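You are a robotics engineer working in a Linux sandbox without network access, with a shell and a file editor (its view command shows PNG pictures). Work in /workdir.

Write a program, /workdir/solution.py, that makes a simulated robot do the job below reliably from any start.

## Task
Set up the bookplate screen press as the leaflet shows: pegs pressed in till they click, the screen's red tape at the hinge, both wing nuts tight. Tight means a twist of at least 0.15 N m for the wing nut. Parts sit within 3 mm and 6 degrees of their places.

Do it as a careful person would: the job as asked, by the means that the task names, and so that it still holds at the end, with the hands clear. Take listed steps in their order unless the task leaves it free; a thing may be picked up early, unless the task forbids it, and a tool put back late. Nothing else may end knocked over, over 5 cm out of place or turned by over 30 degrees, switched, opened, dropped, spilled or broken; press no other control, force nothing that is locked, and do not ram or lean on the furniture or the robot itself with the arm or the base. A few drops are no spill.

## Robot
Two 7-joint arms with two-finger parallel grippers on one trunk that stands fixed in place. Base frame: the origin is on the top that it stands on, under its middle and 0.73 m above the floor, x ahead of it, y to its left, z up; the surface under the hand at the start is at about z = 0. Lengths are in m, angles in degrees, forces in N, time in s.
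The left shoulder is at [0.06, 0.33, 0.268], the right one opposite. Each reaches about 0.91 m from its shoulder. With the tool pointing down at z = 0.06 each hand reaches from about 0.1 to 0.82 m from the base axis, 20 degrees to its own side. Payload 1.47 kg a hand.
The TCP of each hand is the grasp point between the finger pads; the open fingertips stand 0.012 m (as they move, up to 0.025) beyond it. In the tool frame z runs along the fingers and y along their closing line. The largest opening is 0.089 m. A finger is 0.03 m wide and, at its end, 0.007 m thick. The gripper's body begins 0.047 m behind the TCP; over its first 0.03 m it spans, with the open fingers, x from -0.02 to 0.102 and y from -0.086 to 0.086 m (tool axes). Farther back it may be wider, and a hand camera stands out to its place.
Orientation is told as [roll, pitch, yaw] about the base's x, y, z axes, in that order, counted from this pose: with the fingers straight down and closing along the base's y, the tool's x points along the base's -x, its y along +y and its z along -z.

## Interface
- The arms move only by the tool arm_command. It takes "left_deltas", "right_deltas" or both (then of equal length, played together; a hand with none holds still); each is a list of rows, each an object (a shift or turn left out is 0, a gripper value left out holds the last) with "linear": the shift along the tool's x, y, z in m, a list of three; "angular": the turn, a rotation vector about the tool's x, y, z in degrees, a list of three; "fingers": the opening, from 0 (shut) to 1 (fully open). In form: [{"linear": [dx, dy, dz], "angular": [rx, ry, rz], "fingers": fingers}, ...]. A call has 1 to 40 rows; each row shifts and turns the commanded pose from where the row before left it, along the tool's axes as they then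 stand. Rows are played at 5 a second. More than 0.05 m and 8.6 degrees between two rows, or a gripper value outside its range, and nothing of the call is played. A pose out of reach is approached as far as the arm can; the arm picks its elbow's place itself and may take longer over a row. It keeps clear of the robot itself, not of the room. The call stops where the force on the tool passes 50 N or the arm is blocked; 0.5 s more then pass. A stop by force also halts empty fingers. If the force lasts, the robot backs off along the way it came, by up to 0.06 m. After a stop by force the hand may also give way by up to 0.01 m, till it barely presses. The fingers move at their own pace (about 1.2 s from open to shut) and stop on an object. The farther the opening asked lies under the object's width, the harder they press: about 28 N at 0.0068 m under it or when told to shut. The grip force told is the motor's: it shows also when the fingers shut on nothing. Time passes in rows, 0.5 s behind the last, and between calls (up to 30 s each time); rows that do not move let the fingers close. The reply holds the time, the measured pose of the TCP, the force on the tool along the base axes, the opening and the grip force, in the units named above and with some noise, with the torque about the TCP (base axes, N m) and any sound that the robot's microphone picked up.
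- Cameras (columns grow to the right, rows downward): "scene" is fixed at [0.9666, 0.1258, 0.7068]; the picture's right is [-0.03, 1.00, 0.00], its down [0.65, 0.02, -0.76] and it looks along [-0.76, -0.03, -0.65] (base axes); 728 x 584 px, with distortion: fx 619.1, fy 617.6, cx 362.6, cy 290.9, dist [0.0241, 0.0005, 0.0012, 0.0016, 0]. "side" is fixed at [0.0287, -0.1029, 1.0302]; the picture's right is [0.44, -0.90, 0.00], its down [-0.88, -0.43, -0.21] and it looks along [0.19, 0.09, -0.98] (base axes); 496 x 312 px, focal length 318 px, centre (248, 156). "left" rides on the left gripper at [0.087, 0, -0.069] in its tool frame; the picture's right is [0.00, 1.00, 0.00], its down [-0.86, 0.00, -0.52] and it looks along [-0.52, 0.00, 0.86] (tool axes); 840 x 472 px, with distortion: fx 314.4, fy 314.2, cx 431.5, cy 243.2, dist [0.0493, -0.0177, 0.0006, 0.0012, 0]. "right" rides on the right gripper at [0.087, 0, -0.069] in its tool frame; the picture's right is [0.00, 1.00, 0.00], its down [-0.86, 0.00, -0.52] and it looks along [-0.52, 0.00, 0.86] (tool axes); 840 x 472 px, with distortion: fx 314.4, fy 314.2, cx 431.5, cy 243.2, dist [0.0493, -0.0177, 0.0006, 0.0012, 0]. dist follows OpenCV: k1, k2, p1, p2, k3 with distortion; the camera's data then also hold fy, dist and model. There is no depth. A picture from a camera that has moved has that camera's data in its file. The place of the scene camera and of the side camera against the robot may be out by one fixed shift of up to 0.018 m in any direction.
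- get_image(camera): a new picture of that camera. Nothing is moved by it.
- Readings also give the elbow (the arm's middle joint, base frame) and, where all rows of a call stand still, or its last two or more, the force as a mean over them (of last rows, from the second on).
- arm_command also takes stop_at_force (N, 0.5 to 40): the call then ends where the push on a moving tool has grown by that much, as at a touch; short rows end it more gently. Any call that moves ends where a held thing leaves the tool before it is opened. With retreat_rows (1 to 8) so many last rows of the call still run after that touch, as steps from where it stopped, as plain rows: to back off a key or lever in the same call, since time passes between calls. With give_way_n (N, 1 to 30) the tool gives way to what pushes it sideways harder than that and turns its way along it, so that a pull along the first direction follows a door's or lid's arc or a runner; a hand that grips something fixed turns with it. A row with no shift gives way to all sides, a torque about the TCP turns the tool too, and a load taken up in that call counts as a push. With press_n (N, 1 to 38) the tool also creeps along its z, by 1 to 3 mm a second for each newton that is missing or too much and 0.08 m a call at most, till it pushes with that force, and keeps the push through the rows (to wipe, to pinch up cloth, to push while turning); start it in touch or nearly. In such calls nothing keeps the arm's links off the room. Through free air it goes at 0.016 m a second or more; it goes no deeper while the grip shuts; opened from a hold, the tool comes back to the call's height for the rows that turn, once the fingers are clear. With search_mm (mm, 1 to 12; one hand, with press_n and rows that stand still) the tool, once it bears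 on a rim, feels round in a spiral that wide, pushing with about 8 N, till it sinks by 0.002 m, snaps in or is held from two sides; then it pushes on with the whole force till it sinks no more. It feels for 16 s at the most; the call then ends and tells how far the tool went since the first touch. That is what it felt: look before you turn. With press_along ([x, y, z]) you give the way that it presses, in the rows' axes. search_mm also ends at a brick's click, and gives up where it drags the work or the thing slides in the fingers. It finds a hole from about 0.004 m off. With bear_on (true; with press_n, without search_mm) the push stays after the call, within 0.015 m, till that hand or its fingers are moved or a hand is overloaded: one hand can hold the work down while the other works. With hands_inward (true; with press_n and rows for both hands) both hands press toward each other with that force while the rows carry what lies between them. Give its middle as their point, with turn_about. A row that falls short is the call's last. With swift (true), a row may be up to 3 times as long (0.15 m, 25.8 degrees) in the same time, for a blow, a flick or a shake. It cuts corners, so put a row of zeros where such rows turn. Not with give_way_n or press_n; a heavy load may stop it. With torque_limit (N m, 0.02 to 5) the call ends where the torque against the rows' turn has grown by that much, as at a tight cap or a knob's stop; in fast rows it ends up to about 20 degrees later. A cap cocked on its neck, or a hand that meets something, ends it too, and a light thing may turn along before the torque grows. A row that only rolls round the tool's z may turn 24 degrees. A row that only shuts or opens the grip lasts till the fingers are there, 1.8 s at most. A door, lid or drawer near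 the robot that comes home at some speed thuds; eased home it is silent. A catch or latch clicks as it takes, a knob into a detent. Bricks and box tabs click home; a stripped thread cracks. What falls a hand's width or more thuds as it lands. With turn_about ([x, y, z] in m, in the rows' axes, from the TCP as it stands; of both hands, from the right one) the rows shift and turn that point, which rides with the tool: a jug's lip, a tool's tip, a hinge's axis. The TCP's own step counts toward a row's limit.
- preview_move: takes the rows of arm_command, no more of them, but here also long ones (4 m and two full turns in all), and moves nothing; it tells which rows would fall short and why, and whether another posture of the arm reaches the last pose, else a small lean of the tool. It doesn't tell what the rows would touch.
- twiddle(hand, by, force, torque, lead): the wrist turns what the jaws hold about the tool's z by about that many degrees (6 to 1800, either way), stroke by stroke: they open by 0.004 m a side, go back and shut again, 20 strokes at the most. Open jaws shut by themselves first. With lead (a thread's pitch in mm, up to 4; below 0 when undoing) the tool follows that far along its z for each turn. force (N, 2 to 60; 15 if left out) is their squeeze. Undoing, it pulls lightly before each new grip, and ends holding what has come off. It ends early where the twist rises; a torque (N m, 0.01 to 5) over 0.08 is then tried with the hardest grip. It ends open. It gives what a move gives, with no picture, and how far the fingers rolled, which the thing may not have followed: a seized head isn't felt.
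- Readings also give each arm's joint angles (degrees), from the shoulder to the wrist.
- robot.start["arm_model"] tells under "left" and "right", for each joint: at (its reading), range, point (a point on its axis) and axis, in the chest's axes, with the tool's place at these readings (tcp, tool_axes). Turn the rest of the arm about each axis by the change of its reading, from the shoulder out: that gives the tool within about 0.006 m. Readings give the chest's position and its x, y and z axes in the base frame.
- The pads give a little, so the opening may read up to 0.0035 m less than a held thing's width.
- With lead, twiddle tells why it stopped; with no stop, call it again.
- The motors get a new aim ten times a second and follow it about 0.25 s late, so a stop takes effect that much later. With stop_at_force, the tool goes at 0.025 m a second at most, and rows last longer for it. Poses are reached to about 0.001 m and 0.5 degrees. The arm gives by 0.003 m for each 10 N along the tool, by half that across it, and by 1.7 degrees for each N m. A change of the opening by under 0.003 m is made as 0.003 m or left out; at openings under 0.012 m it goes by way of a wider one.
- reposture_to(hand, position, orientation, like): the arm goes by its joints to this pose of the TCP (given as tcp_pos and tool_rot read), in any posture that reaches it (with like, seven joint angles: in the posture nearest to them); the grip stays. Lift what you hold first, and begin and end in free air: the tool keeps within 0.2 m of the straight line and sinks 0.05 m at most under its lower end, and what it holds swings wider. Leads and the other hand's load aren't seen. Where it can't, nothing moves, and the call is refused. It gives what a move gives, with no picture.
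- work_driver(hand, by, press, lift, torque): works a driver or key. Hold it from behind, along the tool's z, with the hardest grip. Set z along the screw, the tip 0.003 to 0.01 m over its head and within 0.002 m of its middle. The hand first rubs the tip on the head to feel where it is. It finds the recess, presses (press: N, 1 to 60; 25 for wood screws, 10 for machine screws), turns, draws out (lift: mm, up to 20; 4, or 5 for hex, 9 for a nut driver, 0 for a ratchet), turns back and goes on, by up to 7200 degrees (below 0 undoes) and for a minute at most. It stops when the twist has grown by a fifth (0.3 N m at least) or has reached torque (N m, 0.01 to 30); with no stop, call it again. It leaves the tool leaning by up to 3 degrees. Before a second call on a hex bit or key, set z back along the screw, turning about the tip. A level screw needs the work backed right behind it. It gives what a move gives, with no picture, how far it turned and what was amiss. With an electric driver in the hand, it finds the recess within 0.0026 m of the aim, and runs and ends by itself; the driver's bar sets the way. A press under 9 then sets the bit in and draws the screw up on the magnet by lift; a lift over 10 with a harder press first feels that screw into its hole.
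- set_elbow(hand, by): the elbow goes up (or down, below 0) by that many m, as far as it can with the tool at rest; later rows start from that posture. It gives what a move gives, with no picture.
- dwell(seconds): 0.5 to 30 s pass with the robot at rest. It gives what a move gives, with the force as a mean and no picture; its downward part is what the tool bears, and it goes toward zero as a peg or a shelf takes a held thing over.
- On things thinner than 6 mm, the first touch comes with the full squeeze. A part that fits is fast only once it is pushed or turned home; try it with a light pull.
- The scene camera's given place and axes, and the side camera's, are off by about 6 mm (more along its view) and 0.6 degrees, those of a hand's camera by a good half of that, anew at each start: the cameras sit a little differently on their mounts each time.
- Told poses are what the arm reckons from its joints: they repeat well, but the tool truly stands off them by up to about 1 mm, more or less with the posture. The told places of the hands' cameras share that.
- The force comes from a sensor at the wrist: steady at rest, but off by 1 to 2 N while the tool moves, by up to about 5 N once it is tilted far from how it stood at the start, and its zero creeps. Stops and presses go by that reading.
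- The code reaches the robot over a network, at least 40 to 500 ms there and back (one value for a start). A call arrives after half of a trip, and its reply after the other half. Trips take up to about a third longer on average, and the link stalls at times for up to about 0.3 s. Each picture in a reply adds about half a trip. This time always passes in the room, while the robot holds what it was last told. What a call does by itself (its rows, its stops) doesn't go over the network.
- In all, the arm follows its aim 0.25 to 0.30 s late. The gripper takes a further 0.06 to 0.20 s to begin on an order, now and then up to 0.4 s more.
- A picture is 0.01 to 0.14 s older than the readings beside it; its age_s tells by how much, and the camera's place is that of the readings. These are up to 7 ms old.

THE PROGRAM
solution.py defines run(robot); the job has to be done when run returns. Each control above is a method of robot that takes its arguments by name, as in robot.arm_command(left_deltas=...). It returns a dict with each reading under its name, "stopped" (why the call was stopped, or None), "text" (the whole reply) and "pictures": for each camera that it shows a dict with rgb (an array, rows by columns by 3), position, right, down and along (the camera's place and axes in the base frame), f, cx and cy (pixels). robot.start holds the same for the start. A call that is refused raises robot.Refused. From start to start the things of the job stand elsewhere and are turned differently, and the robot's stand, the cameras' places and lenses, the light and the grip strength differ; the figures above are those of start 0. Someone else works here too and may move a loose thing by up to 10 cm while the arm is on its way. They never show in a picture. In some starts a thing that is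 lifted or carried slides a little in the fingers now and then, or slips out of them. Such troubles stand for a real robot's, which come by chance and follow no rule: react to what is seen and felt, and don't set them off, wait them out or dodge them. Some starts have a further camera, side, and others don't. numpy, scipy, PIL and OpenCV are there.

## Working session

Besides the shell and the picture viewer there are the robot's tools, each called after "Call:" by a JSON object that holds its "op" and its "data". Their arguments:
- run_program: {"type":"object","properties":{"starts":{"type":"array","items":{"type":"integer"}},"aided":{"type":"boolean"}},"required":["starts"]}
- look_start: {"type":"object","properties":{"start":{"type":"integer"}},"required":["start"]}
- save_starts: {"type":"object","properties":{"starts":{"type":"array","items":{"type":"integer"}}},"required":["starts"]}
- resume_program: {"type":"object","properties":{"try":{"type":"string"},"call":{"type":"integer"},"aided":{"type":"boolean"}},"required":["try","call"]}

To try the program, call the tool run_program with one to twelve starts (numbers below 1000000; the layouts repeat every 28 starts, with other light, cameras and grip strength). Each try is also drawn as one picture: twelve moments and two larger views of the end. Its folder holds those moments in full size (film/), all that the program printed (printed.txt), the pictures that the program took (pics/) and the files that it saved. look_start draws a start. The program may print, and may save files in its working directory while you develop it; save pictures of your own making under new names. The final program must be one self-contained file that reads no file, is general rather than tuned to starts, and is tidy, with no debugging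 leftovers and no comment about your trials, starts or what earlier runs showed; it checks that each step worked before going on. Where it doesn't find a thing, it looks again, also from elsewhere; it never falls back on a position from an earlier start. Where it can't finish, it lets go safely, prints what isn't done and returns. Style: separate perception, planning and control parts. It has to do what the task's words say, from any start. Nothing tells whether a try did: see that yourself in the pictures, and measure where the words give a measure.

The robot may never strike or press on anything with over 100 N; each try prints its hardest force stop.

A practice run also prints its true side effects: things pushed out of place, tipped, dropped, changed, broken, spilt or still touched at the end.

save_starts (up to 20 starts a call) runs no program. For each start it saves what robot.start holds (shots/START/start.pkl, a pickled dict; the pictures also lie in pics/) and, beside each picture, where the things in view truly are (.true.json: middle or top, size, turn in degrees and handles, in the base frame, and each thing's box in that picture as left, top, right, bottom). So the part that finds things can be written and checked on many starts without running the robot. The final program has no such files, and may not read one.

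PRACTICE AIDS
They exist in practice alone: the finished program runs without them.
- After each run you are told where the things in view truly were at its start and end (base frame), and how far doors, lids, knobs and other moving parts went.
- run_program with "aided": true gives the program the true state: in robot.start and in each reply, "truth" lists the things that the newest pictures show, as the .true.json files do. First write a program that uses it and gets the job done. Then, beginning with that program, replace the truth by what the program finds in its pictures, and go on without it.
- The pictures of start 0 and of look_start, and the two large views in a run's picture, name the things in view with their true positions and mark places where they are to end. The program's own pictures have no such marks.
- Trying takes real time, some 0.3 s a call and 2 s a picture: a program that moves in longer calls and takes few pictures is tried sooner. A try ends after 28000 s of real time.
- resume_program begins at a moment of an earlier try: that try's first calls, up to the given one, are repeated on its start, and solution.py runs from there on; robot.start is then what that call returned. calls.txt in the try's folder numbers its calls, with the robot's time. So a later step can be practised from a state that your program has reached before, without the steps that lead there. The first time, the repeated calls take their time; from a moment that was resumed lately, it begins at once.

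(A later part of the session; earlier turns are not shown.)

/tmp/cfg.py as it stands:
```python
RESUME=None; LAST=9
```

View /tmp/m.png

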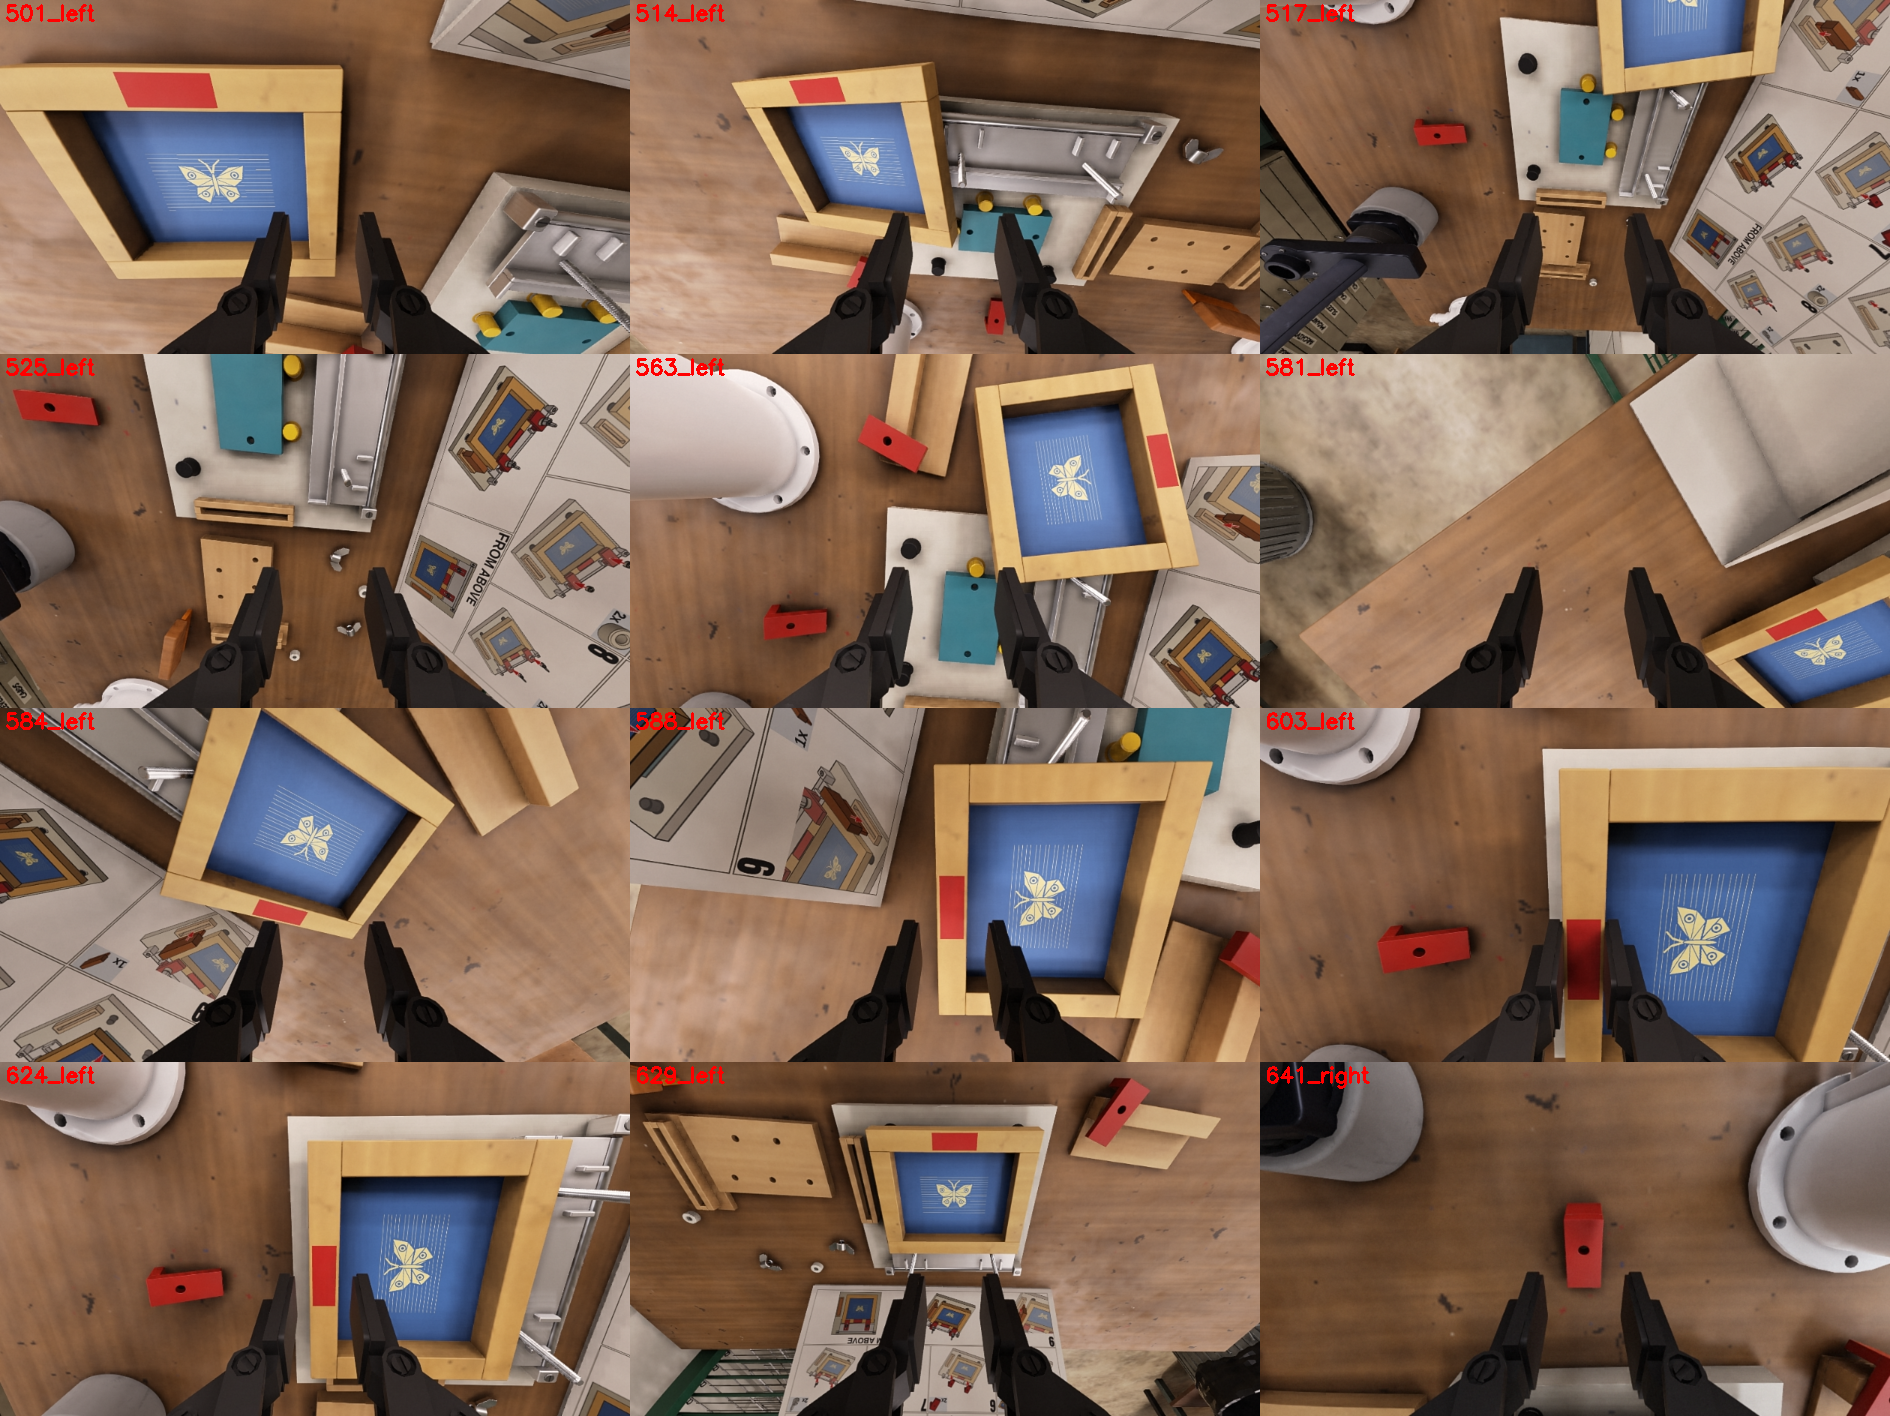

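```bash
cd /workdir && cat dev/lib2.py | head -40; cat dev/spy.py; cat dev/mk.sh; cat dev/inject3.py; ls runs | tail -50 | tr '\n' ' '; ls runs/054_start339/pics | grep png | sort -n | head -30 | tr '\n' ' '
```

```text
exec(open('/workdir/dev/lib.py').read())
CAL=pickle.load(open('/workdir/dev/cal.pkl','rb'))
def cviews(d):
    cams={h:Camera(*CAL[(d,h)][:2]) for h in('left','right') if (d,h) in CAL}
    ok=set(cams); cams={h:cams.get(h,Camera()) for h in('left','right')}
    V,_=views(d,cams); return [v for v in V if v.side in ok]
def facing(v,P,size,px):
    d=np.array(P)-v.eye; d/=np.linalg.norm(d); a=np.cross(d,[0,0,1.])
    a=a/np.linalg.norm(a) if np.linalg.norm(a)>0.1 else -v.pose[:3,0]; b=np.cross(d,a)
    t=(np.arange(px)-(px-1)/2)*size/px
    return np.array(P)+t[None,:,None]*a+t[:,None,None]*b
def crop(v,P,size,px,im=None):
    return np.clip(v.sample(v.rgb if im is None else im,facing(v,P,size,px)),0,255).astype(np.uint8)
def alltruth(V):
    T={}
    for v in V:
        for t in v.truth: T.setdefault((t['name'],tuple(np.round(np.array(t['centre'][:2])/.008))),t)
    out=[]
    for t in T.values():
        if not any(o['name']==t['name'] and np.linalg.norm(np.subtract(o['centre'],t['centre']))<.006 for o in out): out.append(t)
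    return out
def overlay(v,shape,pose,size,px,others=(),P=None,dots=True):
    P=transform(pose,shape.middle) if P is None else np.array(P); g=facing(v,P,size,px); im=np.clip(cv2.remap(np.float32(v.rgb*(190/v.camera.white)),np.float32(v.project(g)),None,cv2.INTER_CUBIC),0,255).astype(np.uint8)
    if not dots: return im
    sk=Sketch(v,shape,pose,others); a=(g[0,1]-g[0,0]); b=(g[1,0]-g[0,0]); d=P-v.eye; Q=sk.points-v.eye; Q=Q*((d@d)/(Q@d))[:,None]-d
    uv=np.c_[Q@a/(a@a),Q@b/(b@b)]+(px-1)/2
    for p in uv: cv2.circle(im,tuple(np.int32(p*16).tolist()),10,(0,255,0),-1,cv2.LINE_AA,4)
    return im
def partviews(d):
    G={}
    for v in cviews(d):
        if v.tag[0]=='part': G.setdefault((v.tag[1],tuple(v.tag[2])),[]).append(v)
    return [(k[0],[t for t in alltruth(V) if t['name']==k[0] and np.linalg.norm(np.subtract(t['centre'],k[1]))<.004],V) for k,V in G.items()]
KINDS={k.name:k for k in STEPS+[RACK,JAW_REST]}
class Pk(pickle.Pickler):
    def persistent_id(s,o): return ('K',o.name) if isinstance(o,Kind) else None
class Up(pickle.Unpickler):
    def persistent_load(s,p): return KINDS[p[1]]
    def find_class(s,m,n): return globals()[n] if n in('Thing','Block','Camera','Load') else super().find_class(m,n)
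def plain(o): return {k:v for k,v in o.__dict__.items()}
def dump_state(job,robot,k):
    b=job.bench; B=lambda L:[(x.pose,x.half,x.radius) for x in L]; T=lambda L:[(t.kind.name,t.pose,t.score,t.floor) for t in L]
    st=dict(k=k,t=robot.last['t'],n=robot.n,board=b.board,table=b.table,leaflet=B(b.leaflet),seen=b.seen,loose=T(b.loose),fitted=T(b.fitted),
            hands={s:(h.camera.mount,h.camera.white,h.aim) for s,h in job.rig.hands.items()},start={a:robot.start[a] for a in('arm_model','chest axes','chest position')})
    pickle.dump(st,open(f'state{k}.pkl','wb'))
def load_state(job,st):
    b=job.bench; b.set_board(st['table']); b.board=st['board']; b.leaflet=[Block(*x) for x in st['leaflet']]; b.seen=st['seen']
    b.loose[:]=[Thing(KINDS[n],p,s,(),f) for n,p,s,f in st['loose']]; b.fitted[:]=[Thing(KINDS[n],p,s,(),f,min(KINDS[n].seats,key=lambda S:gap(S,p)[0]),True) for n,p,s,f in st['fitted']]
    for s,h in job.rig.hands.items(): h.camera.mount,h.camera.white,h.aim=st['hands'][s]
def pz(T): return f"{T[:3,3]*1e3} h{heading(T):.1f} s{slant(T):.1f}"
def dz(a,b): l,r=difference(a,b); return f"{l*1e3}{r}"
def spy(robot):
    G=globals()
    def wrap(owner,name,post=None,pre=None):
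        f=G[name] if owner is None else getattr(owner,name)
        def g(*a,**k):
            x=pre(*a,**k) if pre else None; t=time.process_time(); r=f(*a,**k)
            if post: robot.note(name,post(r,x,*a,**k),f'cpu{time.process_time()-t:.1f}')
            return r
        if owner is None: G[name]=g
        else: setattr(owner,name,g)
    def tr(kind,P):
        key={'jaw':'clamp','wing nut':'wing','yellow peg':'yellow','black peg':'black'}.get(kind.name,kind.name)
        c=[t for t in robot.truth or [] if key in t['name']]
        if not c: return ''
        t=min(c,key=lambda t:np.linalg.norm(np.array(t['centre'])-P)); return f"TRUE d{(P-t['centre'])*1e3} y{t.get('yaw')} t{t.get('tilt')}"
    wrap(None,'fit_load',lambda r,x,v,l,*a:f"{l.kind.name} v{len(v)} {a} {dz(l.pose,r)} {tr(l.kind,transform(v[-1].tool@r,l.kind.shape.middle))}")
    wrap(None,'fit_offered',lambda r,x,v,k,p:f"{dz(p,r)} {tr(k,transform(r,k.shape.middle))}")
    wrap(Bench,'measure_board',lambda r,x,b,*a,**k:'NONE' if r is None else f"{dz(x,r)} {pz(r)} e{Fitter(BOARD,r,a[0],b.fitted_blocks()+b.loose_blocks()+list(a[1] if len(a)>1 else [])).judge(r).edge:.2f}",lambda b,*a,**k:b.board)
    wrap(Bench,'remeasure',lambda r,x,b,t,v:f"{t.kind.name} {r} {dz(x[0],t.pose)} sc{x[1]:.2f}>{t.score:.2f} {'roll%.0f'%t.roll if t.roll else ''} {tr(t.kind,t.middle)}",lambda b,t,v:(t.pose,t.score))
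    wrap(Bench,'inspect',lambda r,x,b,p,v:f"{p.kind.name} {r} {dz(p.seat,p.pose)} {tr(p.kind,transform(b.board,p.middle))}")
    wrap(Hand,'wrench',lambda r,x,h,*a:f"{r} in {robot.n-x} calls, left {h.twist:.2f}",lambda *a:robot.n)
    def routed(r,x,R):
        if r is None: pickle.dump((R.ends,R.points,[(b.pose,b.half,b.radius) for b in R.for_links.blocks],R.kinematics.base),open(f'noway{robot.n}.pkl','wb'))
        return f"{r and len(r)} {R.end_rooms*1e3} {R.ends[1].round()}"
    wrap(Router,'route',routed)
    wrap(Bench,'forget',lambda r,x,b,t:f"{t.kind.name} {t.middle*1e3}")
    wrap(Bench,'discover',lambda r,x,b,v:' '.join(f"{t.kind.name}{(t.middle*1e3).round()}{t.score:.2f}" for t in b.loose if t not in x)+' missing:'+','.join(k.name for k in STEPS if b.missing(k)),lambda b,v:list(b.loose))
    wrap(Handler,'pick_up',None,lambda s,t,p:robot.note('PICK',t.kind.name,t.middle*1e3,p.side,f'cost{p.cost:.1f} slant{slant(p.tool):.0f} open{p.opening*1e3:.0f} w{p.grasp.width*1e3:.0f}+{p.grasp.slack*1e3:.0f}'))
    wrap(Handler,'hand_over',None,lambda *a:robot.note('HANDOVER'))
    wrap(Handler,'lay_down',None,lambda *a:robot.note('LAYDOWN'))
    wrap(Hand,'lower',lambda r,x,h,g,l,*a,**k:f"limit{l} above{r*1e3:.1f} off{(h.pose-g)[:2,3]*1e3} F{h.force} click{int(h.clicked)}")
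    if 'more_spies' in G: more_spies(robot,wrap,tr)
def run(robot):
    robot=Rec(robot); st=None; t0=time.time()
    if RESUME:
        st=pickle.load(open(RESUME,'rb')); robot.start={**robot.start,**st['start']}; robot.n=st['n']
    spy(robot); job=Job(robot); P=print
    globals()['print']=lambda *a:(P(*a),robot.note('PRINT',*a))
    try:
        if st: load_state(job,st)
        if st and isinstance(st['k'],str):
            st['k']=int(st['k'][:-1]); kind=KINDS[list(job.steps())[st['k']+1][0].rstrip(' 123')]; h=max(job.rig.hands.values(),key=lambda h:gap(h.pose,h.park)[0])
            job.bench.lose(kind,h.pose[:3,3]); job.recover()
        for k,(name,action) in enumerate(job.steps()):
            if st and k<=st['k']: continue
            if k>LAST: break
            if name.startswith(globals().get('SKIP',())): dump_state(job,robot,k); continue
            robot.tag=name; robot.note('STEP',k,name); globals().update(JOB=job,KK=k)
            if not job.attempt(name,action): P('GAVE UP',name); break
            dump_state(job,robot,k); robot.note('STATE',k,'call',robot.n)
        job.finish()
    except BaseException: P(traceback.format_exc()[-700:])
    finally: robot.save(); P(f'real {time.time()-t0:.0f}s cpu {time.process_time():.0f}s')
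#!/bin/bash
# mk.sh [state file] [last step] [extra tail]
cd /workdir; R=None; [ -n "$1" ] && [ "$1" != - ] && R="'/workdir/$1'"
echo "RESUME=$R; LAST=${2:-99}" > /tmp/cfg.py
cat $(ls src/*.py | grep -v 90_run) dev/rec.py /tmp/cfg.py dev/spy.py $3 > solution.py; python3 -m py_compile solution.py
python3 dev/lint.py
# practice only: lets parts fall beside their seats and shifts the screen, to exercise the recovery code
DROPS={'jaw 1':1,'jaw 2':1}
SKIP=('yellow','platen','squeegee','wing nut 2')
def more_spies(robot,wrap,tr):
    if RESUME: return
    seed=int(robot.start['pictures']['left']['rgb'].sum())%100000; rng=np.random.default_rng(seed); hover=Setter._hover
    def new(s,h,seat):
        r=hover(s,h,seat)
        if DROPS.get(robot.tag,0):
            DROPS[robot.tag]-=1; a=rng.uniform(0,6.28); d=rng.uniform(4,12)*MM
            h.move(shift(d*np.cos(a),d*np.sin(a),rng.uniform(5,25)*MM)@h.aim@turn('x',rng.uniform(-5,5))@turn('z',rng.uniform(-10,10)))
            robot.note('INJECT',h.load.kind.name,h.pose[:3,3]*1e3); h.grip(h.opening+8*MM); h.grip(0); n=f"{KK-1}{'de'[DROPS[robot.tag]]}"
            dump_state(JOB,robot,n); robot.note('STATE',n,'call',robot.n); h.check_load()
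        return r
    Setter._hover=new
    realign=Setter.realign; todo=[1]
    def new2(s,part):
        if todo:
            todo.pop(); T=Thing(SCREEN,s.bench.board@part.seat)
            plan=cheapest_of(p.pick(T,SCREEN.puts,to_lift=False) for p in s.rig.planners(part))
            if plan:
                h=s._come_over(part,plan); hold=invert(T.pose)@plan.tool; h.take(s.bench.board@part.seat@hold,plan.grasp,'screen'); back=rng.uniform(2,9); yaw=rng.uniform(-1,1)*back/4
                h.advance(s.bench.board@part.seat@at(65-back)@turn('z',yaw)@at(-65)@hold); h.let_go(plan.opening); robot.note('INJECT screen',back,yaw)
        realign(s,part); robot.note('REALIGNED',(invert(part.seat)@part.pose)[:3,3]*1e3)
    Setter.realign=new2
049_start306 049_start307 049_start308 049_start309 049_start310 049_start311 049_start312 049_start313 049_start314 049_start315 049_start316 050_start305 050_start308 050_start311 050_start312 050_start314 050_start315 051_start317 051_start318 051_start319 051_start320 051_start321 051_start322 051_start323 051_start324 051_start325 051_start326 051_start327 051_start328 052_start322 053_start1022 053_start1050 053_start1078 053_start1106 053_start1134 053_start1162 053_start1190 053_start1218 054_start329 054_start330 054_start331 054_start332 054_start333 054_start334 054_start335 054_start336 054_start337 054_start338 054_start339 054_start350 000_left.png 000_right.png 000_scene.png 000_side.png 014_left.png 023_right.png 026_right.png 030_right.png 036_right.png 040_right.png 043_right.png 047_right.png 050_right.png 060_left.png 064_left.png 067_left.png 074_left.png 078_left.png 081_left.png 085_left.png 088_left.png 100_right.png 115_right.png 142_right.png 157_left.png 170_left.png 194_left.png 205_right.png 219_right.png 251_right.png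 
```

```bash
cd /workdir && sed -n 1,230p src/00_head.py
```

```text
"""Sets up the bookplate screen press in the order of its leaflet.

The file has five parts: geometry and dimensions, perception, planning, control and the job.
Lengths are in metres, angles in degrees, forces in newtons; a pose is a 4 x 4 matrix.
"""
import copy
import itertools
from contextlib import contextmanager
from dataclasses import dataclass, field, replace
from functools import cached_property, lru_cache, partial

import cv2
import numpy as np
from scipy.optimize import least_squares
from scipy.spatial import ConvexHull
from scipy.spatial.transform import Rotation


class Trouble(Exception):
    """A step did not work out."""


# ======================================================================================
# Geometry
# ======================================================================================

MM = 0.001


def rigid(rotation=np.eye(3), position=(0, 0, 0)):
    pose = np.eye(4)
    pose[:3, :3], pose[:3, 3] = rotation, position
    return pose


def shift(x=0.0, y=0.0, z=0.0):
    return rigid(position=(x, y, z))


def turn(axis, degrees):
    i, j = {"x": (1, 2), "y": (2, 0), "z": (0, 1)}[axis]
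    cos, sin = np.cos(np.radians(degrees)), np.sin(np.radians(degrees))
    pose = np.eye(4)
    pose[i, i], pose[i, j], pose[j, i], pose[j, j] = cos, -sin, sin, cos
    return pose


def nudge(step):
    """The pose of a shift (step[:3]) and a rotation vector in radians (step[3:])."""
    return rigid(cv2.Rodrigues(np.array(step[3:], float))[0], step[:3])


def invert(pose):
    return rigid(pose[:3, :3].T, -pose[:3, :3].T @ pose[:3, 3])


def transform(pose, points):
    return np.asarray(points, float) @ pose[:3, :3].T + pose[:3, 3]


def difference(a, b):
    """The shift and the rotation vector (degrees) that take pose a to pose b, in a's axes."""
    step = invert(a) @ b
    return step[:3, 3], Rotation.from_matrix(step[:3, :3]).as_rotvec(degrees=True)


def gap(a, b):
    """Distance and angle between two poses."""
    return tuple(float(np.linalg.norm(part)) for part in difference(a, b))


def close(a, b, distance, angle):
    """Whether two poses lie within a distance and an angle of each other."""
    return bool(np.all(np.less(gap(a, b), (distance, angle))))


def blend(a, b, share):
    linear, angular = difference(a, b)
    return a @ nudge(share * np.r_[linear, np.radians(angular)])


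def heading(pose, axis=0):
    """Compass direction of one of a pose's axes."""
    return float(np.degrees(np.arctan2(pose[1, axis], pose[0, axis])))


def slant(pose):
    """Angle between a pose's z axis and the vertical, up or down."""
    return float(np.degrees(np.arccos(min(1.0, abs(pose[2, 2])))))


def box(x, y, z):
    """Corners of a box from its three ranges in millimetres."""
    return np.array(list(itertools.product(x, y, z)), float) * MM


def drum(radius, z, centre=(0, 0), sides=24):
    """Corners of an upright cylinder; all in millimetres."""
    angles = np.linspace(0, 2 * np.pi, sides, endpoint=False)
    ring = np.c_[np.cos(angles), np.sin(angles)] * radius + centre
    return np.array([(x, y, height) for height in z for x, y in ring]) * MM


def turned(*profile):
    """Corners of a convex body of revolution from pairs of radius and height in millimetres."""
    return np.vstack([drum(radius, [height]) for radius, height in profile])


def spot(radius, z, centre=(0, 0)):
    """Corners of an almost flat disc that stands for the mouth of a hole; in millimetres."""
    return np.vstack([drum(radius, [z], centre), np.array([*centre, z + 0.05]) * MM])


UP = np.array([0.0, 0, 1])
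DOWN = turn("y", 180)


@dataclass(eq=False)
class Block:
    """An obstacle: a box with rounded edges, given by its middle's pose and its half sizes."""
    pose: np.ndarray
    half: np.ndarray
    radius: float = 0.0

    @classmethod
    def around(cls, pose, corners, radius=0.0):
        low, high = corners.min(0), corners.max(0)
        return cls(pose @ shift(*(low + high) / 2), (high - low) / 2, radius)

    def _local(self, points):
        return (points - self.pose[:3, 3]) @ self.pose[:3, :3]

    @property
    def corners(self):
        if not self.radius:
            return transform(self.pose, box(*[(-1, 1)] * 3) / MM * self.half)
        signs = np.array([row for row in itertools.product((-1, 0, 1), repeat=3) if any(row)])
        bulge = signs / np.linalg.norm(signs, axis=1, keepdims=True) * self.radius
        return transform(self.pose, signs * self.half + bulge)

    def distance(self, points):
        excess = np.abs(self._local(points)) - self.half
        outside = np.linalg.norm(np.maximum(excess, 0), axis=-1)
        return outside + np.minimum(excess.max(-1), 0) - self.radius

    def _crossings(self, points, rays):
        """How far along the rays from some points the block is entered and left."""
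        points, rays = self._local(points), rays @ self.pose[:3, :3] + 1e-12
        half = self.half + 0.8 * self.radius
        near, far = (-half - points) / rays, (half - points) / rays
        return np.minimum(near, far).max(1), np.maximum(near, far).min(1)

    def hides(self, points, eye):
        """Which points this block hides from an eye."""
        enters, leaves = self._crossings(points, eye - points)
        return np.maximum(enters, 0.01) < np.minimum(leaves, 1)

    def top(self, points):
        """The height of its top over each of some points, or zero."""
        enters, leaves = self._crossings(points * (1, 1, 0), UP)
        return np.where(enters < leaves, leaves, 0)


class Shape:
    """A body made of painted convex solids, with sample points on its edges and faces."""

    def __init__(self, spacing, *solids):
        self.paints, self.solids = zip(*solids)
        self.corners = np.vstack(self.solids)
        self.middle = (self.corners.min(0) + self.corners.max(0)) / 2
        self.radius = np.linalg.norm(self.corners - self.middle, axis=1).max()
        hulls = [ConvexHull(corners) for corners in self.solids]
        planes = [np.unique(hull.equations.round(6), axis=0) for hull in hulls]
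        self.planes = np.vstack(planes)
        self.groups = np.cumsum([0] + [len(group) for group in planes[:-1]])
        edges = np.array([row for hull in hulls for row in self._edges(hull, spacing * MM)])
        self.points, self.tangents, self.sides = edges[:, 0], edges[:, 1], edges[:, 2:]
        on_level_face = np.abs(self.sides[..., 2]).max(1) > 0.99
        self.creased = (edges[:, 2] * edges[:, 3]).sum(1) < np.where(on_level_face, 0.8, 0.5)
        self.dabs = {}
        for paint, hull in zip(self.paints, hulls):
            if paint:
                self.dabs[paint] = np.vstack([self.dabs.get(paint, np.zeros((0, 2, 3))),
                                              self._dabs(hull, 2 * spacing * MM)])

    @staticmethod
    def _edges(hull, spacing):
        for face, neighbours in enumerate(hull.neighbors):
            for opposite, other in enumerate(neighbours):
                sides = hull.equations[[face, other], :3]
                if other > face and sides[0] @ sides[1] < 0.995:
                    a, b = hull.points[np.delete(hull.simplices[face], opposite)]
                    length = np.linalg.norm(b - a)
                    count = max(1, round(length / spacing))
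                    for share in (np.arange(count) + 0.5) / count:
                        yield a + share * (b - a), (b - a) / length, *sides

    @staticmethod
    def _dabs(hull, spacing):
        """Points strewn over a solid's surface, each with the normal there."""
        triangles = hull.points[hull.simplices]
        spans = triangles[:, 1:] - triangles[:, :1]
        areas = np.linalg.norm(np.cross(spans[:, 0], spans[:, 1]), axis=1)
        random, count = np.random.default_rng(0), int(hull.area / spacing ** 2) + 1
        faces = random.choice(len(areas), count, p=areas / areas.sum())
        points = np.einsum("ni,nij->nj", random.dirichlet((1, 1, 1), count), triangles[faces])
        normals = hull.equations[faces, :3]
        return np.stack([points + 0.1 * MM * normals, normals], 1)

    def blocks(self, pose):
        return [Block.around(pose, corners) for corners in self.solids
                if np.ptp(corners[:, 2]) > 0.4 * MM]

    def hides(self, points, eye):
        """Which points this body hides from an eye; both are given in its own frame."""
        here = points @ self.planes[:, :3].T + self.planes[:, 3]
        there = self.planes[:, :3] @ eye + self.planes[:, 3]
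        crossing = here / np.where(here == there, 1e-9, here - there)
        enters = np.where(here > 0, np.where(there > 0, 2, crossing), 0)
        leaves = np.where((here <= 0) & (there > 0), crossing, 1)
        return (np.maximum.reduceat(enters, self.groups, axis=1)
                < np.minimum.reduceat(leaves, self.groups, axis=1)).any(1)

    def outline(self, eye):
        """The indices of the edge points that show from an eye."""
        facing = np.einsum("nij,nj->ni", self.sides, eye - self.points) > 0
        drawn = np.flatnonzero(np.where(facing.all(1), self.creased, facing.any(1)))
        lifted = (self.points[drawn] + 0.1 * MM * self.sides[drawn].sum(1)
                  + 0.002 * (eye - self.points[drawn]))
        return drawn[~self.hides(lifted, eye)]
```

```bash
cd /workdir && cat src/32_choice.py
```

```text
STAND_OFF = 45 * MM
LIFT = 16 * MM
HOVER = 10 * MM
HANDOVER_GAP = 9 * MM
DEAREST = 3.0


def raised(pose, height):
    return shift(z=height) @ pose


def backed(tool, distance):
    return tool @ shift(z=-distance)


def way_out(tool):
    """The poses through which a part is lifted: straight up, then back along the fingers."""
    return [raised(tool, LIFT), backed(raised(tool, LIFT), STAND_OFF - LIFT)]


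def load_skin(load):
    """Points on a held part, in the tool frame."""
    shape = load.kind.shape
    dabs = [dabs[:, 0] for dabs in shape.dabs.values()]
    return transform(load.pose, np.vstack([shape.corners, *dabs]))


def all_round(kind, choices):
    """Some grasps in each of the turns that leave a kind of thing looking the same."""
    return [replace(grasp, tips=twin @ grasp.tips) for grasp in choices for twin in kind.twins]


def from_above(tool):
    """Whether the fingers point down well enough, and close level enough, to work on a table."""
    return tool[2, 2] < -0.45 and abs(tool[2, 1]) < 0.3


def nominal_load(kind, grasp):
    return Load(kind, invert(grasp.tool), grasp.width)


def seating_tools(load, seat):
    """The tool poses with which a held part sits in a seat."""
    return [seat @ twin @ invert(load.pose) for twin in load.kind.twins]


def nearest(poses, pose):
    """Of some poses, the one that is turned least from another."""
    return max(poses, key=lambda other: np.trace(other[:3, :3].T @ pose[:3, :3]))


@dataclass
class Plan:
    """A tool pose that was chosen for one arm.

    A pick also has its grasp, and tells whether the other hand is to take the thing over and
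    whether there is room to draw it back along the fingers.
    """
    side: str
    tool: np.ndarray
    joints: np.ndarray
    opening: float
    cost: float
    grasp: Grasp = None
    passed_on: bool = False
    draws_back: bool = True


def cheapest_of(plans):
    return min(filter(None, plans), key=lambda plan: plan.cost, default=None)


class Planner:
    """Chooses tool poses for one arm: easy to reach and with room round the hand.

    Poses near the shunned ones, which have failed before, count as dearer.
    """

    def __init__(self, side, kinematics, blocks, shunned=()):
        self.side, self.kinematics, self.shunned = side, kinematics, shunned
        self.for_links, self.for_load = Obstacles(blocks), Obstacles(blocks + kinematics.column())
        self.for_hand = Obstacles(self.for_load.blocks + kinematics.keep_out())
        self.mast = Obstacles(MAST)

    def crowding(self, way, joints, opening):
        """Zero where the arm has plenty of room along some poses, infinite where it has none.

        The joints are those of the first and the last pose.
        """
        fingers, body = hand_skin(opening)
        if any(self.for_hand.clearance(transform(pose, fingers), enough=2 * MM) < 0.8 * MM
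               for pose in way):
            return np.inf
        links = self.kinematics.link_spheres(joints)
        room = min(self.for_links.clearance(links, Kinematics.LINK_RADIUS + 10 * MM),
                   *[self.for_hand.clearance(transform(pose, body)) for pose in way])
        if room < 4 * MM:
            return np.inf
        beside = self.for_hand.clearance(transform(raised(way[0], 5 * MM), fingers), enough=7 * MM)
        berth = min(self.mast.clearance(transform(way[0], body), enough=65 * MM) - 20 * MM,
                    self.mast.clearance(links, Kinematics.LINK_RADIUS))
        return (max(0, 1 - beside / (7 * MM)) + max(0, 1 - room / (25 * MM))
                + 0.7 * np.clip((45 * MM - berth) / (15 * MM), 0, 1))

    def cheapest(self, ways, openings, costs=0.0, limit=np.inf, allowed=lambda tool, grasp: True,
                 choices=None):
        """The best of some ways, each a list of poses of which the first is the goal, or None.

        Of a way's openings the first is the best; the others are for lack of room. The choices
        are the grasps that belong to the ways.
        """
        if not len(ways):
            return None
        ways, openings = np.array(ways), np.minimum(MAX_OPENING, openings).round(3)
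        openings = np.broadcast_to(openings, (len(ways), openings.shape[-1]))
        joints, reached = self.kinematics.solve(ways[:, 0])
        ends, also_reached = self.kinematics.solve(ways[:, -1], joints)
        strains = np.maximum(self.kinematics.strain(joints), self.kinematics.strain(ends))
        costs = np.where(reached & also_reached & (strains < 1), costs + 1.5 * strains, np.inf)
        for failed in self.shunned:
            costs += [2 * close(way[0], failed, 20 * MM, 12) for way in ways]
        best = None
        for k in np.argsort(costs):
            if costs[k] >= limit:
                break
            tool, grasp = ways[k, 0], choices and choices[k]
            for rank, opening in enumerate(openings[k] if allowed(tool, grasp) else ()):
                cost = (costs[k] + 0.3 * rank ** 2
                        + self.crowding(ways[k], [joints[k], ends[k]], opening))
                if cost < limit:
                    best, limit = Plan(self.side, tool, joints[k], opening, cost, grasp), cost
                if cost < costs[k] + 0.4:
                    break
        return best

    def sight(self, target, distance, yaw, lean):
        """A pose from which the camera has a free view of a point, if possible the one asked."""
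        def unhidden(tool, _):
            eye = transform(tool, CAMERA_SEAT)
            points = level_grid(target + (0, 0, 10 * MM), 12 * MM, 12 * MM).reshape(-1, 3)
            return not any(block.hides(points, eye).any() and block.distance(target) > 8 * MM
                           for block in self.for_load.blocks)

        swerves = list(itertools.product(range(-160, 181, 20), (0, -15, 15, 30)))
        ways = [[sight_pose(target, distance, yaw + round_by, lean + lean_by)]
                for round_by, lean_by in swerves]
        return self.cheapest(ways, [MAX_OPENING], np.abs(swerves).sum(1) / 150, allowed=unhidden)

    def pick(self, thing, choices, limit=np.inf, near=None, to_lift=True):
        """The best way to apply one of some grasps to a thing, if need be near a tool pose."""
        def has_room(tool, stage):
            lifted = points + (way_out(tool)[stage] - tool)[:3, 3]
            return self.for_load.clearance(lifted, enough=4 * MM) > needed

        def takes_it_alone(tool, grasp):
            widths = (grasp.width + np.arange(0, grasp.slack + MM, 10 * MM)).round(3)
            swept = transform(raised(tool, 2.5 * MM), np.vstack([hand_skin(width)[0]
                                                                 for width in widths]))
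            return self.for_hand.clearance(swept, enough=2 * MM) > 0.8 * MM and has_room(tool, 0)

        pose, points = thing.level_pose, load_skin(thing)
        beside = self.for_load.clearance(points + 4 * MM * UP, enough=4 * MM)
        needed = np.clip(beside - 0.7 * MM, -2 * MM, 3 * MM) if to_lift else -np.inf
        choices = [grasp for grasp in choices if from_above(tool := pose @ grasp.tool)
                   and (near is None or close(tool, near, 12 * MM, 12))]
        ways = [[backed(tool, STAND_OFF * share) for share in (0, 0.4, 1)] + way_out(tool)
                for tool in (pose @ grasp.tool for grasp in choices)]
        openings = [grasp.width + grasp.slack + np.array([14, 7, 4]) * MM for grasp in choices]
        plan = self.cheapest(ways, openings, np.array([grasp.cost for grasp in choices]), limit,
                             takes_it_alone, choices)
        return plan and replace(plan, draws_back=has_room(plan.tool, 1))

    def put(self, load, seat):
        """The best way to set a held part into a seat."""
        ways = [[raised(tool, (load.kind.rims[0] + HOVER) * share) for share in (0, 0.5, 1)]
                for tool in seating_tools(load, seat)]
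        return self.cheapest(ways, load.width + np.array([8, 4]) * MM)

    def set_down(self, load, like, places, costs):
        """The best way to lay a held part on one of some places, the same way up as in a pose."""
        shape = load.kind.shape
        rest = shift(*-transform(like, shape.middle)[:2],
                     -transform(like, shape.corners)[:, 2].min()) @ like
        tool = rest @ invert(load.pose)
        lowest = transform(tool, np.vstack(finger_boxes(load.width + 7 * MM))).min(0)[2]
        tools = [shift(*place) @ turn("z", yaw) @ raised(tool, max(MM, 1.5 * MM - lowest))
                 for place in places for yaw in range(0, 360, 30)]
        return self.cheapest([[tool, *way_out(tool)] for tool in tools],
                             load.width + np.array([14, 7]) * MM, np.repeat(costs, 12))

    def screw(self, nut):
        """The tool pose halfway through a stroke of half a turn on a nut; the camera faces out."""
        away = nut[:3, 3] - self.kinematics.base
        tool = (shift(*nut[:3, 3]) @ turn("z", 180 + np.degrees(np.arctan2(away[1], away[0])))
                @ NUT_GRIP.tool)
        way = [tool @ turn("z", angle) for angle in (0, -45, 45, -90, 90)]
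        return self.cheapest([way], [WING_ROOM])


def hands_fit(giver_opening, taker, taker_opening):
    """The room between two hands at a handover; taker is one tool's pose in the other's frame."""
    giver = Obstacles([Block.around(np.eye(4), corners)
                       for corners in finger_boxes(giver_opening) + HAND_BOXES])
    fingers, body = hand_skin(taker_opening)
    return min(min(giver.clearance(transform(backed(taker, back), fingers)),
                   giver.clearance(transform(backed(taker, back), body)) - 8 * MM)
               for back in (0, 15 * MM, STAND_OFF))


def plan_handover(giver, taker, load, seat):
    """Plans for two arms by which a held part passes to a grasp that can seat it, or None."""
    options = []
    for grasp in (grasp for grasp in load.kind.puts if slant(grasp.tips) < 20):
        put = taker.put(nominal_load(load.kind, grasp), seat)
        for twin in load.kind.twins if put else ():
            other = load.pose @ twin @ grasp.tool
            if np.abs(other[:3, 1]).max() > 0.992:
                room = hands_fit(load.width + HANDOVER_GAP, other, grasp.width + HANDOVER_GAP)
                blind = other[2, 0] < -0.5
                if room > MM:
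                    options.append((put.cost + grasp.cost + blind - min(room / (10 * MM), 0.5),
                                    other, grasp))
    best, least = None, np.inf
    for cost, other, grasp in sorted(options, key=lambda option: option[0])[:4]:
        give, take = meeting(giver, taker, load, other, grasp)
        if give and (total := cost + give.cost + take.cost) < least:
            best, least = (give, replace(take, grasp=grasp, cost=total)), total
    return best


def meeting(giver, taker, load, other, grasp):
    """Where two hands best meet, both slanting down, with the taker at a pose on the giver."""
    across = np.array([0, 0, 1]) - other[:3, 2]
    up = -np.array([0, 0, 1]) - other[:3, 2]
    up = up if np.linalg.norm(up) > 0.3 else np.array([1.0, 0, 0])
    axes = np.array([across, np.cross(up, across), np.cross(across, np.cross(up, across))])
    frame = rigid((axes / np.linalg.norm(axes, axis=1, keepdims=True)).T,
                  transform(load.pose, load.kind.shape.middle))
    toward = 90 * np.sign(taker.kinematics.base[1])
    tools = np.array([shift(x, y, z) @ turn("z", toward + yaw) @ turn("x", roll) @ invert(frame)
                      for x in (0.2, 0.26, 0.32) for y in (-0.08, 0, 0.08) for z in (0.11, 0.15)
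                      for yaw in (-50, -25, 0, 25, 50) for roll in (-25, 0, 25)])
    costs = tools[:, 2, 3]
    for planner, poses in ((giver, tools), (taker, tools @ other)):
        joints, reached = planner.kinematics.solve(poses)
        costs = costs + np.where(reached, planner.kinematics.strain(joints), np.inf)
    best, least = (None, None), 2.5
    for tool in tools[np.argsort(costs)[:40]]:
        plans = [planner.cheapest([[pose, backed(pose, 2 * STAND_OFF)]],
                                  [width + HANDOVER_GAP], limit=min(least, 1.5))
                 for planner, pose, width in ((giver, tool, load.width),
                                              (taker, tool @ other, grasp.width))]
        if all(plans) and (cost := sum(plan.cost for plan in plans)) < least:
            best, least = plans, cost
        if least < 0.4:
            break
    return best


def plan_fetch(planners, thing, seat):
    """The pick with which a thing can be brought to a seat, by one hand if possible, or None."""
    kind, best, least = thing.kind, None, DEAREST
    for grasp in sorted(kind.puts, key=lambda grasp: grasp.cost):
        for planner in planners:
            pick = planner.pick(thing, all_round(kind, [grasp]), least)
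            put = pick and planner.put(nominal_load(kind, grasp), seat)
            if put and pick.cost + put.cost < least:
                best, least = pick, pick.cost + put.cost
    if best:
        return best
    for grasp in kind.takes:
        for planner, other in (planners, planners[::-1]):
            pick = planner.pick(thing, all_round(kind, [grasp]), least)
            passing = pick and plan_handover(planner, other, nominal_load(kind, grasp), seat)
            if passing and pick.cost + passing[1].cost < least:
                best, least = replace(pick, passed_on=True), pick.cost + passing[1].cost
    return best


def snug(grasp, shape):
    """A grasp centred on and sized to the piece of a shape between its pads, or None.

    It costs the more, the more the shutting fingers would turn that piece.
    """
    points = transform(invert(grasp.tips), np.vstack([shape.points, shape.corners]))
    points = points[(np.abs(points[:, 0]) < PAD_HALF_WIDTH + 2 * MM) & (points[:, 2] < 2 * MM)]
    if not len(points) or np.ptp(points, axis=0).min() < 6 * MM:
        return None
    askew = np.radians(np.arange(-40, 41, 10))
    width = np.ptp(points[:, :2] @ [np.sin(askew), np.cos(askew)], axis=0).min()
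    low, high = points[:, 1].min(), points[:, 1].max()
    tips, slack = grasp.tips @ shift(y=(low + high) / 2), high - low - width + MM
    return Grasp(tips, width, grasp.cost + slack / (3 * MM), slack)


def loose_grasps(thing):
    """Grasps from all round that will do for moving a thing, though they may turn it a little."""
    shape, pose, rough = thing.kind.shape, thing.level_pose, []
    corners = transform(pose, shape.corners)
    heights = np.maximum(corners[:, 2].min() + 1.3 * MM, corners[:, 2].max() - np.r_[30, 20] * MM)
    along = heading(pose, np.argmax(np.ptp(shape.corners, axis=0) * np.hypot(*pose[:2, :3])))
    sides = np.ptp(transform(turn("z", -along), corners), axis=0)[:2] / MM
    end = np.clip(max(sides) / 2 - 8, 0, 18)
    leans = LEANS + (-37, 37, -45, 45, -60, 60)
    for height, skew in itertools.product(heights[:1 + (np.ptp(heights) > 4 * MM)],
                                          range(-90, 90, 15)):
        base = shift(*thing.middle[:2], height) @ turn("z", along + skew)
        span = np.ptp(transform(invert(base), corners)[:, 1]) / MM
        places = [(0, leans), (10, [0]), (15, [0])]
        places += [(end, leans), (1.6 * end, LEANS)] if end and not skew else []
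        for offset, its_leans in places:
            cost = span / min(sides) - 1 + offset / min(30, max(sides)) + (height > heights[0]) / 2
            for place in {-offset, offset}:
                rough += grasps(invert(pose) @ base @ at(place), span, its_leans, BOTH_WAYS, cost)
    return [grasp for grasp in filter(None, (snug(grasp, shape) for grasp in rough))
            if grasp.width + grasp.slack < MAX_OPENING - 6 * MM]


def rightings(thing):
    """The turns that tip a thing toward upright if none of its grasps suits the way it lies."""
    kind, pose = thing.kind, thing.level_pose
    if any(from_above(tool := pose @ grasp.tool) and slant(tool) < 40
           for grasp in all_round(kind, [*kind.puts, *kind.takes])):
        return [np.eye(4)]
    upside_down = pose[2, 2] < -0.7
    axis = pose[:3, 0] * (1, 1, 0) if upside_down else np.cross(pose[:3, 2], UP)
    tip = min(np.arccos(pose[2, 2]), np.radians(75)) * axis / np.linalg.norm(axis)
    return [nudge(np.r_[0, 0, 0, way * tip])
            for way in ((1, -1) if upside_down or kind is SPACER else (1,))]


def easiest(turns, tool):
    """Of some turns, the one that leaves a tool pointing down best."""
    return min(turns, key=lambda tip: (tip @ tool)[2, 2])


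def plan_shift(planners, thing):
    """The best pick with which a thing can be moved to another place on the table, or None.

    Grasps with which it can be righted on the way come first.
    """
    turns, pose, choices = rightings(thing), thing.level_pose, []
    for grasp in [*all_round(thing.kind, thing.kind.puts), *loose_grasps(thing)]:
        tipped = easiest(turns, pose @ grasp.tool) @ pose
        tool = tipped @ grasp.tool
        room = (transform(tool, np.vstack(HAND_BOXES))[:, 2].min()
                - transform(tipped, thing.kind.shape.corners)[:, 2].min())
        effort = (slant(tool) / 50) ** 2 if from_above(tool) and room > 5 * MM else 4
        choices.append(replace(grasp, cost=grasp.cost + effort))
    return cheapest_of(planner.pick(thing, choices) for planner in planners)


def free_places(planners, bench, kind, shun):
    """Roomy places on the table within easy reach of both arms, away from a point, with costs."""
    grid, blocks = bench.grid, bench.blocks() + bench.walls
    blocks += [block for planner in planners for block in planner.kinematics.column()]
    room = np.min([block.distance(grid + (0, 0, height)) for block in blocks
                   for height in (5 * MM, 90 * MM)], axis=0)
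    room = np.minimum(room, bench.inset(grid)) - kind.shape.radius
    reaches = np.array([np.linalg.norm((grid - planner.kinematics.base)[:, :2], axis=1)
                        for planner in planners])
    costs = (2 * np.maximum(0, 1 - room / (55 * MM)) + 10 * np.maximum(0, 0.27 - reaches.min(0))
             + 2 * np.maximum(0, reaches.max(0) - 0.6) + 3 * np.maximum(0, reaches.min(0) - 0.5))
    away = np.linalg.norm((grid - shun)[:, :2], axis=1) - kind.shape.radius
    fit = (room > 12 * MM) & (away > 40 * MM)
    order = np.flatnonzero(fit)[np.argsort(costs[fit])][:30]
    return grid[order], costs[order]


def probe_offsets(radius):
    """Small shifts round a middle, the middle first, with which to feel for a hole."""
    angles = np.radians([0, 180, 60, 240, 120, 300])
    return [np.zeros(2), *(radius * np.c_[np.cos(angles), np.sin(angles)])]
```

```bash
cd /workdir && md5sum solution.py old/solution_054.py && diff -r src old/src_ctx13b && echo same; export OMP_NUM_THREADS=1
for d in runs/*; do s=${d##*start}; if [ -f $d/state6.pkl ] && [ $((s%28)) = 3 ]; then echo $d; fi; done; cat dev/lib.py | head -30; cat dev/ed.py; cat dev/rec.py
```

```text
23ea2678536006e6e7f028955d5fef4a  solution.py
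23ea2678536006e6e7f028955d5fef4a  old/solution_054.py
same
runs/025_start87
runs/033_start171
runs/038_start227
runs/042_start255
runs/043_start255
runs/046_start283
runs/050_start311
import glob,sys,pickle
sys.path.insert(0,'/workdir/dev')
for f in sorted(glob.glob('/workdir/src/*.py')): exec(compile(open(f).read(),f,'exec'))
np.set_printoptions(precision=1,suppress=True,linewidth=200)
def start(s): return pickle.load(open(f'/workdir/shots/{s}/start.pkl','rb'))
DATA=sorted(glob.glob('/workdir/runs/009_*')+glob.glob('/workdir/runs/015_*')+glob.glob('/workdir/runs/016_*'))
def views(d,cams=None):
    cams=cams or {'left':Camera(),'right':Camera()}; out=[]
    for p in pickle.load(open(d+'/log.pkl','rb')):
        h=p['hand']; r=p['read']; p['rgb']=cv2.imdecode(p.pop('png'),1)
        tool=rigid(Rotation.from_euler('xyz',r[h+'_tool_rot'],degrees=True).as_matrix(),r[h+'_tcp_pos'])@DOWN
        v=View(p,tool,r[h+'_grip_width'],cams[h]); v.robot=robot_blocks(r,h,d); v.read=r; v.tag=p['tag']; v.side=h; v.truth=p.get('truth'); v.n=p['n']; out.append(v)
    return out,cams
def pivot(V): return [t['pivot'] for v in V for t in v.truth if t['name']=='hinge bar'][0]
from vis import sheet

_K={}
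def robot_blocks(r,h,d):
    st=start(int(d.split('start')[-1])%28)
    K={s:_K.setdefault((d,s),None) or Kinematics(st,s) for s in('left','right')}; _K.update({(d,s):k for s,k in K.items()}); o='left' if h=='right' else 'right'
    return K[o].blocks(np.array(r[o+'_joint angles']),rigid(Rotation.from_euler('xyz',r[o+'_tool_rot'],degrees=True).as_matrix(),r[o+'_tcp_pos'])@DOWN,r[o+'_grip_width'])+K[h].column()
def sub(path,*pairs):
    p='/workdir/'+path; s=open(p).read()
    for a,b in zip(pairs[::2],pairs[1::2]):
        assert s.count(a)==1,(path,s.count(a),a[:80]); s=s.replace(a,b)
    open(p,'w').write(s)

def cut(path,a,b,new):
    p='/workdir/'+path; s=open(p).read(); i=s.index(a); j=s.index(b,i) if b else len(s); open(p,'w').write(s[:i]+new+s[j:])

# ---------------- dev only
import pickle, time, traceback, os
np.set_printoptions(precision=1,suppress=True,linewidth=200)
class Rec:
    def __init__(s,robot): s.r=robot; s.start=robot.start; s.Refused=robot.Refused; s.log=[]; s.last=robot.start; s.n=0; s.tag=''; s.calls=[]; s.truth=None
    def __getattr__(s,name):
        def call(**k):
            s.n+=1; r=getattr(s.r,name)(**k)
            if name=='get_image':
                h=k['camera']; p=dict(r['pictures'][h]); p['png']=cv2.imencode('.png',p.pop('rgb'))[1]
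                p.update(tag=s.tag,n=s.n,hand=h,read={a:v for a,v in s.last.items() if a not in('pictures','text','truth','arm_model')},truth=r.get('truth')); s.log.append(p); s.truth=r.get('truth')
                s.calls.append(f"{s.n} PIC {h[0]} #{len(s.log)-1}")
            elif name!='preview_move':
                s.last=r
                h=k.get('hand') or ('left' if 'left_deltas' in k else 'right' if 'right_deltas' in k else None) or getattr(s,'h','left'); s.h=h
                ex={a:(v[-70:] if isinstance(v,str) else v) for a,v in r.items() if not (a.startswith('left_') or a.startswith('right_') or a.startswith('stopped in') or a in('text','truth','pictures','chest position','chest axes','t','stops so far') or 'joints allow' in a or 'mean' in a or name=='set_elbow') and v is not None}
                opt={a:v for a,v in k.items() if 'deltas' not in a and a not in('hand','position','orientation','like','seconds','by')}
                s.calls.append(f"{s.n} {r['t']} {name[:5]} {h[0]} {len(k.get(h+'_deltas',[]))} {opt} p{np.array(r[h+'_tcp_pos'])*1e3} r{r[h+'_tool_rot']} F{r[h+'_force']} M{r[h+'_moment']} {'like%s'%np.round(k['like']).astype(int) if 'like' in k else ''} w{r[h+'_grip_width']*1e3:.1f}/{r[h+'_finger_force']} q{np.round(r[h+'_joint angles']).astype(int)} {ex}")
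            else: s.calls.append(f"{s.n} preview {r['text'][:150]}")
            return r
        return call
    def note(s,*a): s.calls.append('# '+' '.join(map(str,a)))
    def save(s): [pickle.dump(s.log[k:k+50],open(f'log{k//50:02d}.pkl','wb')) for k in range(0,len(s.log),50)]; open('trace.txt','w').write('\n'.join(s.calls)+'\n')
```

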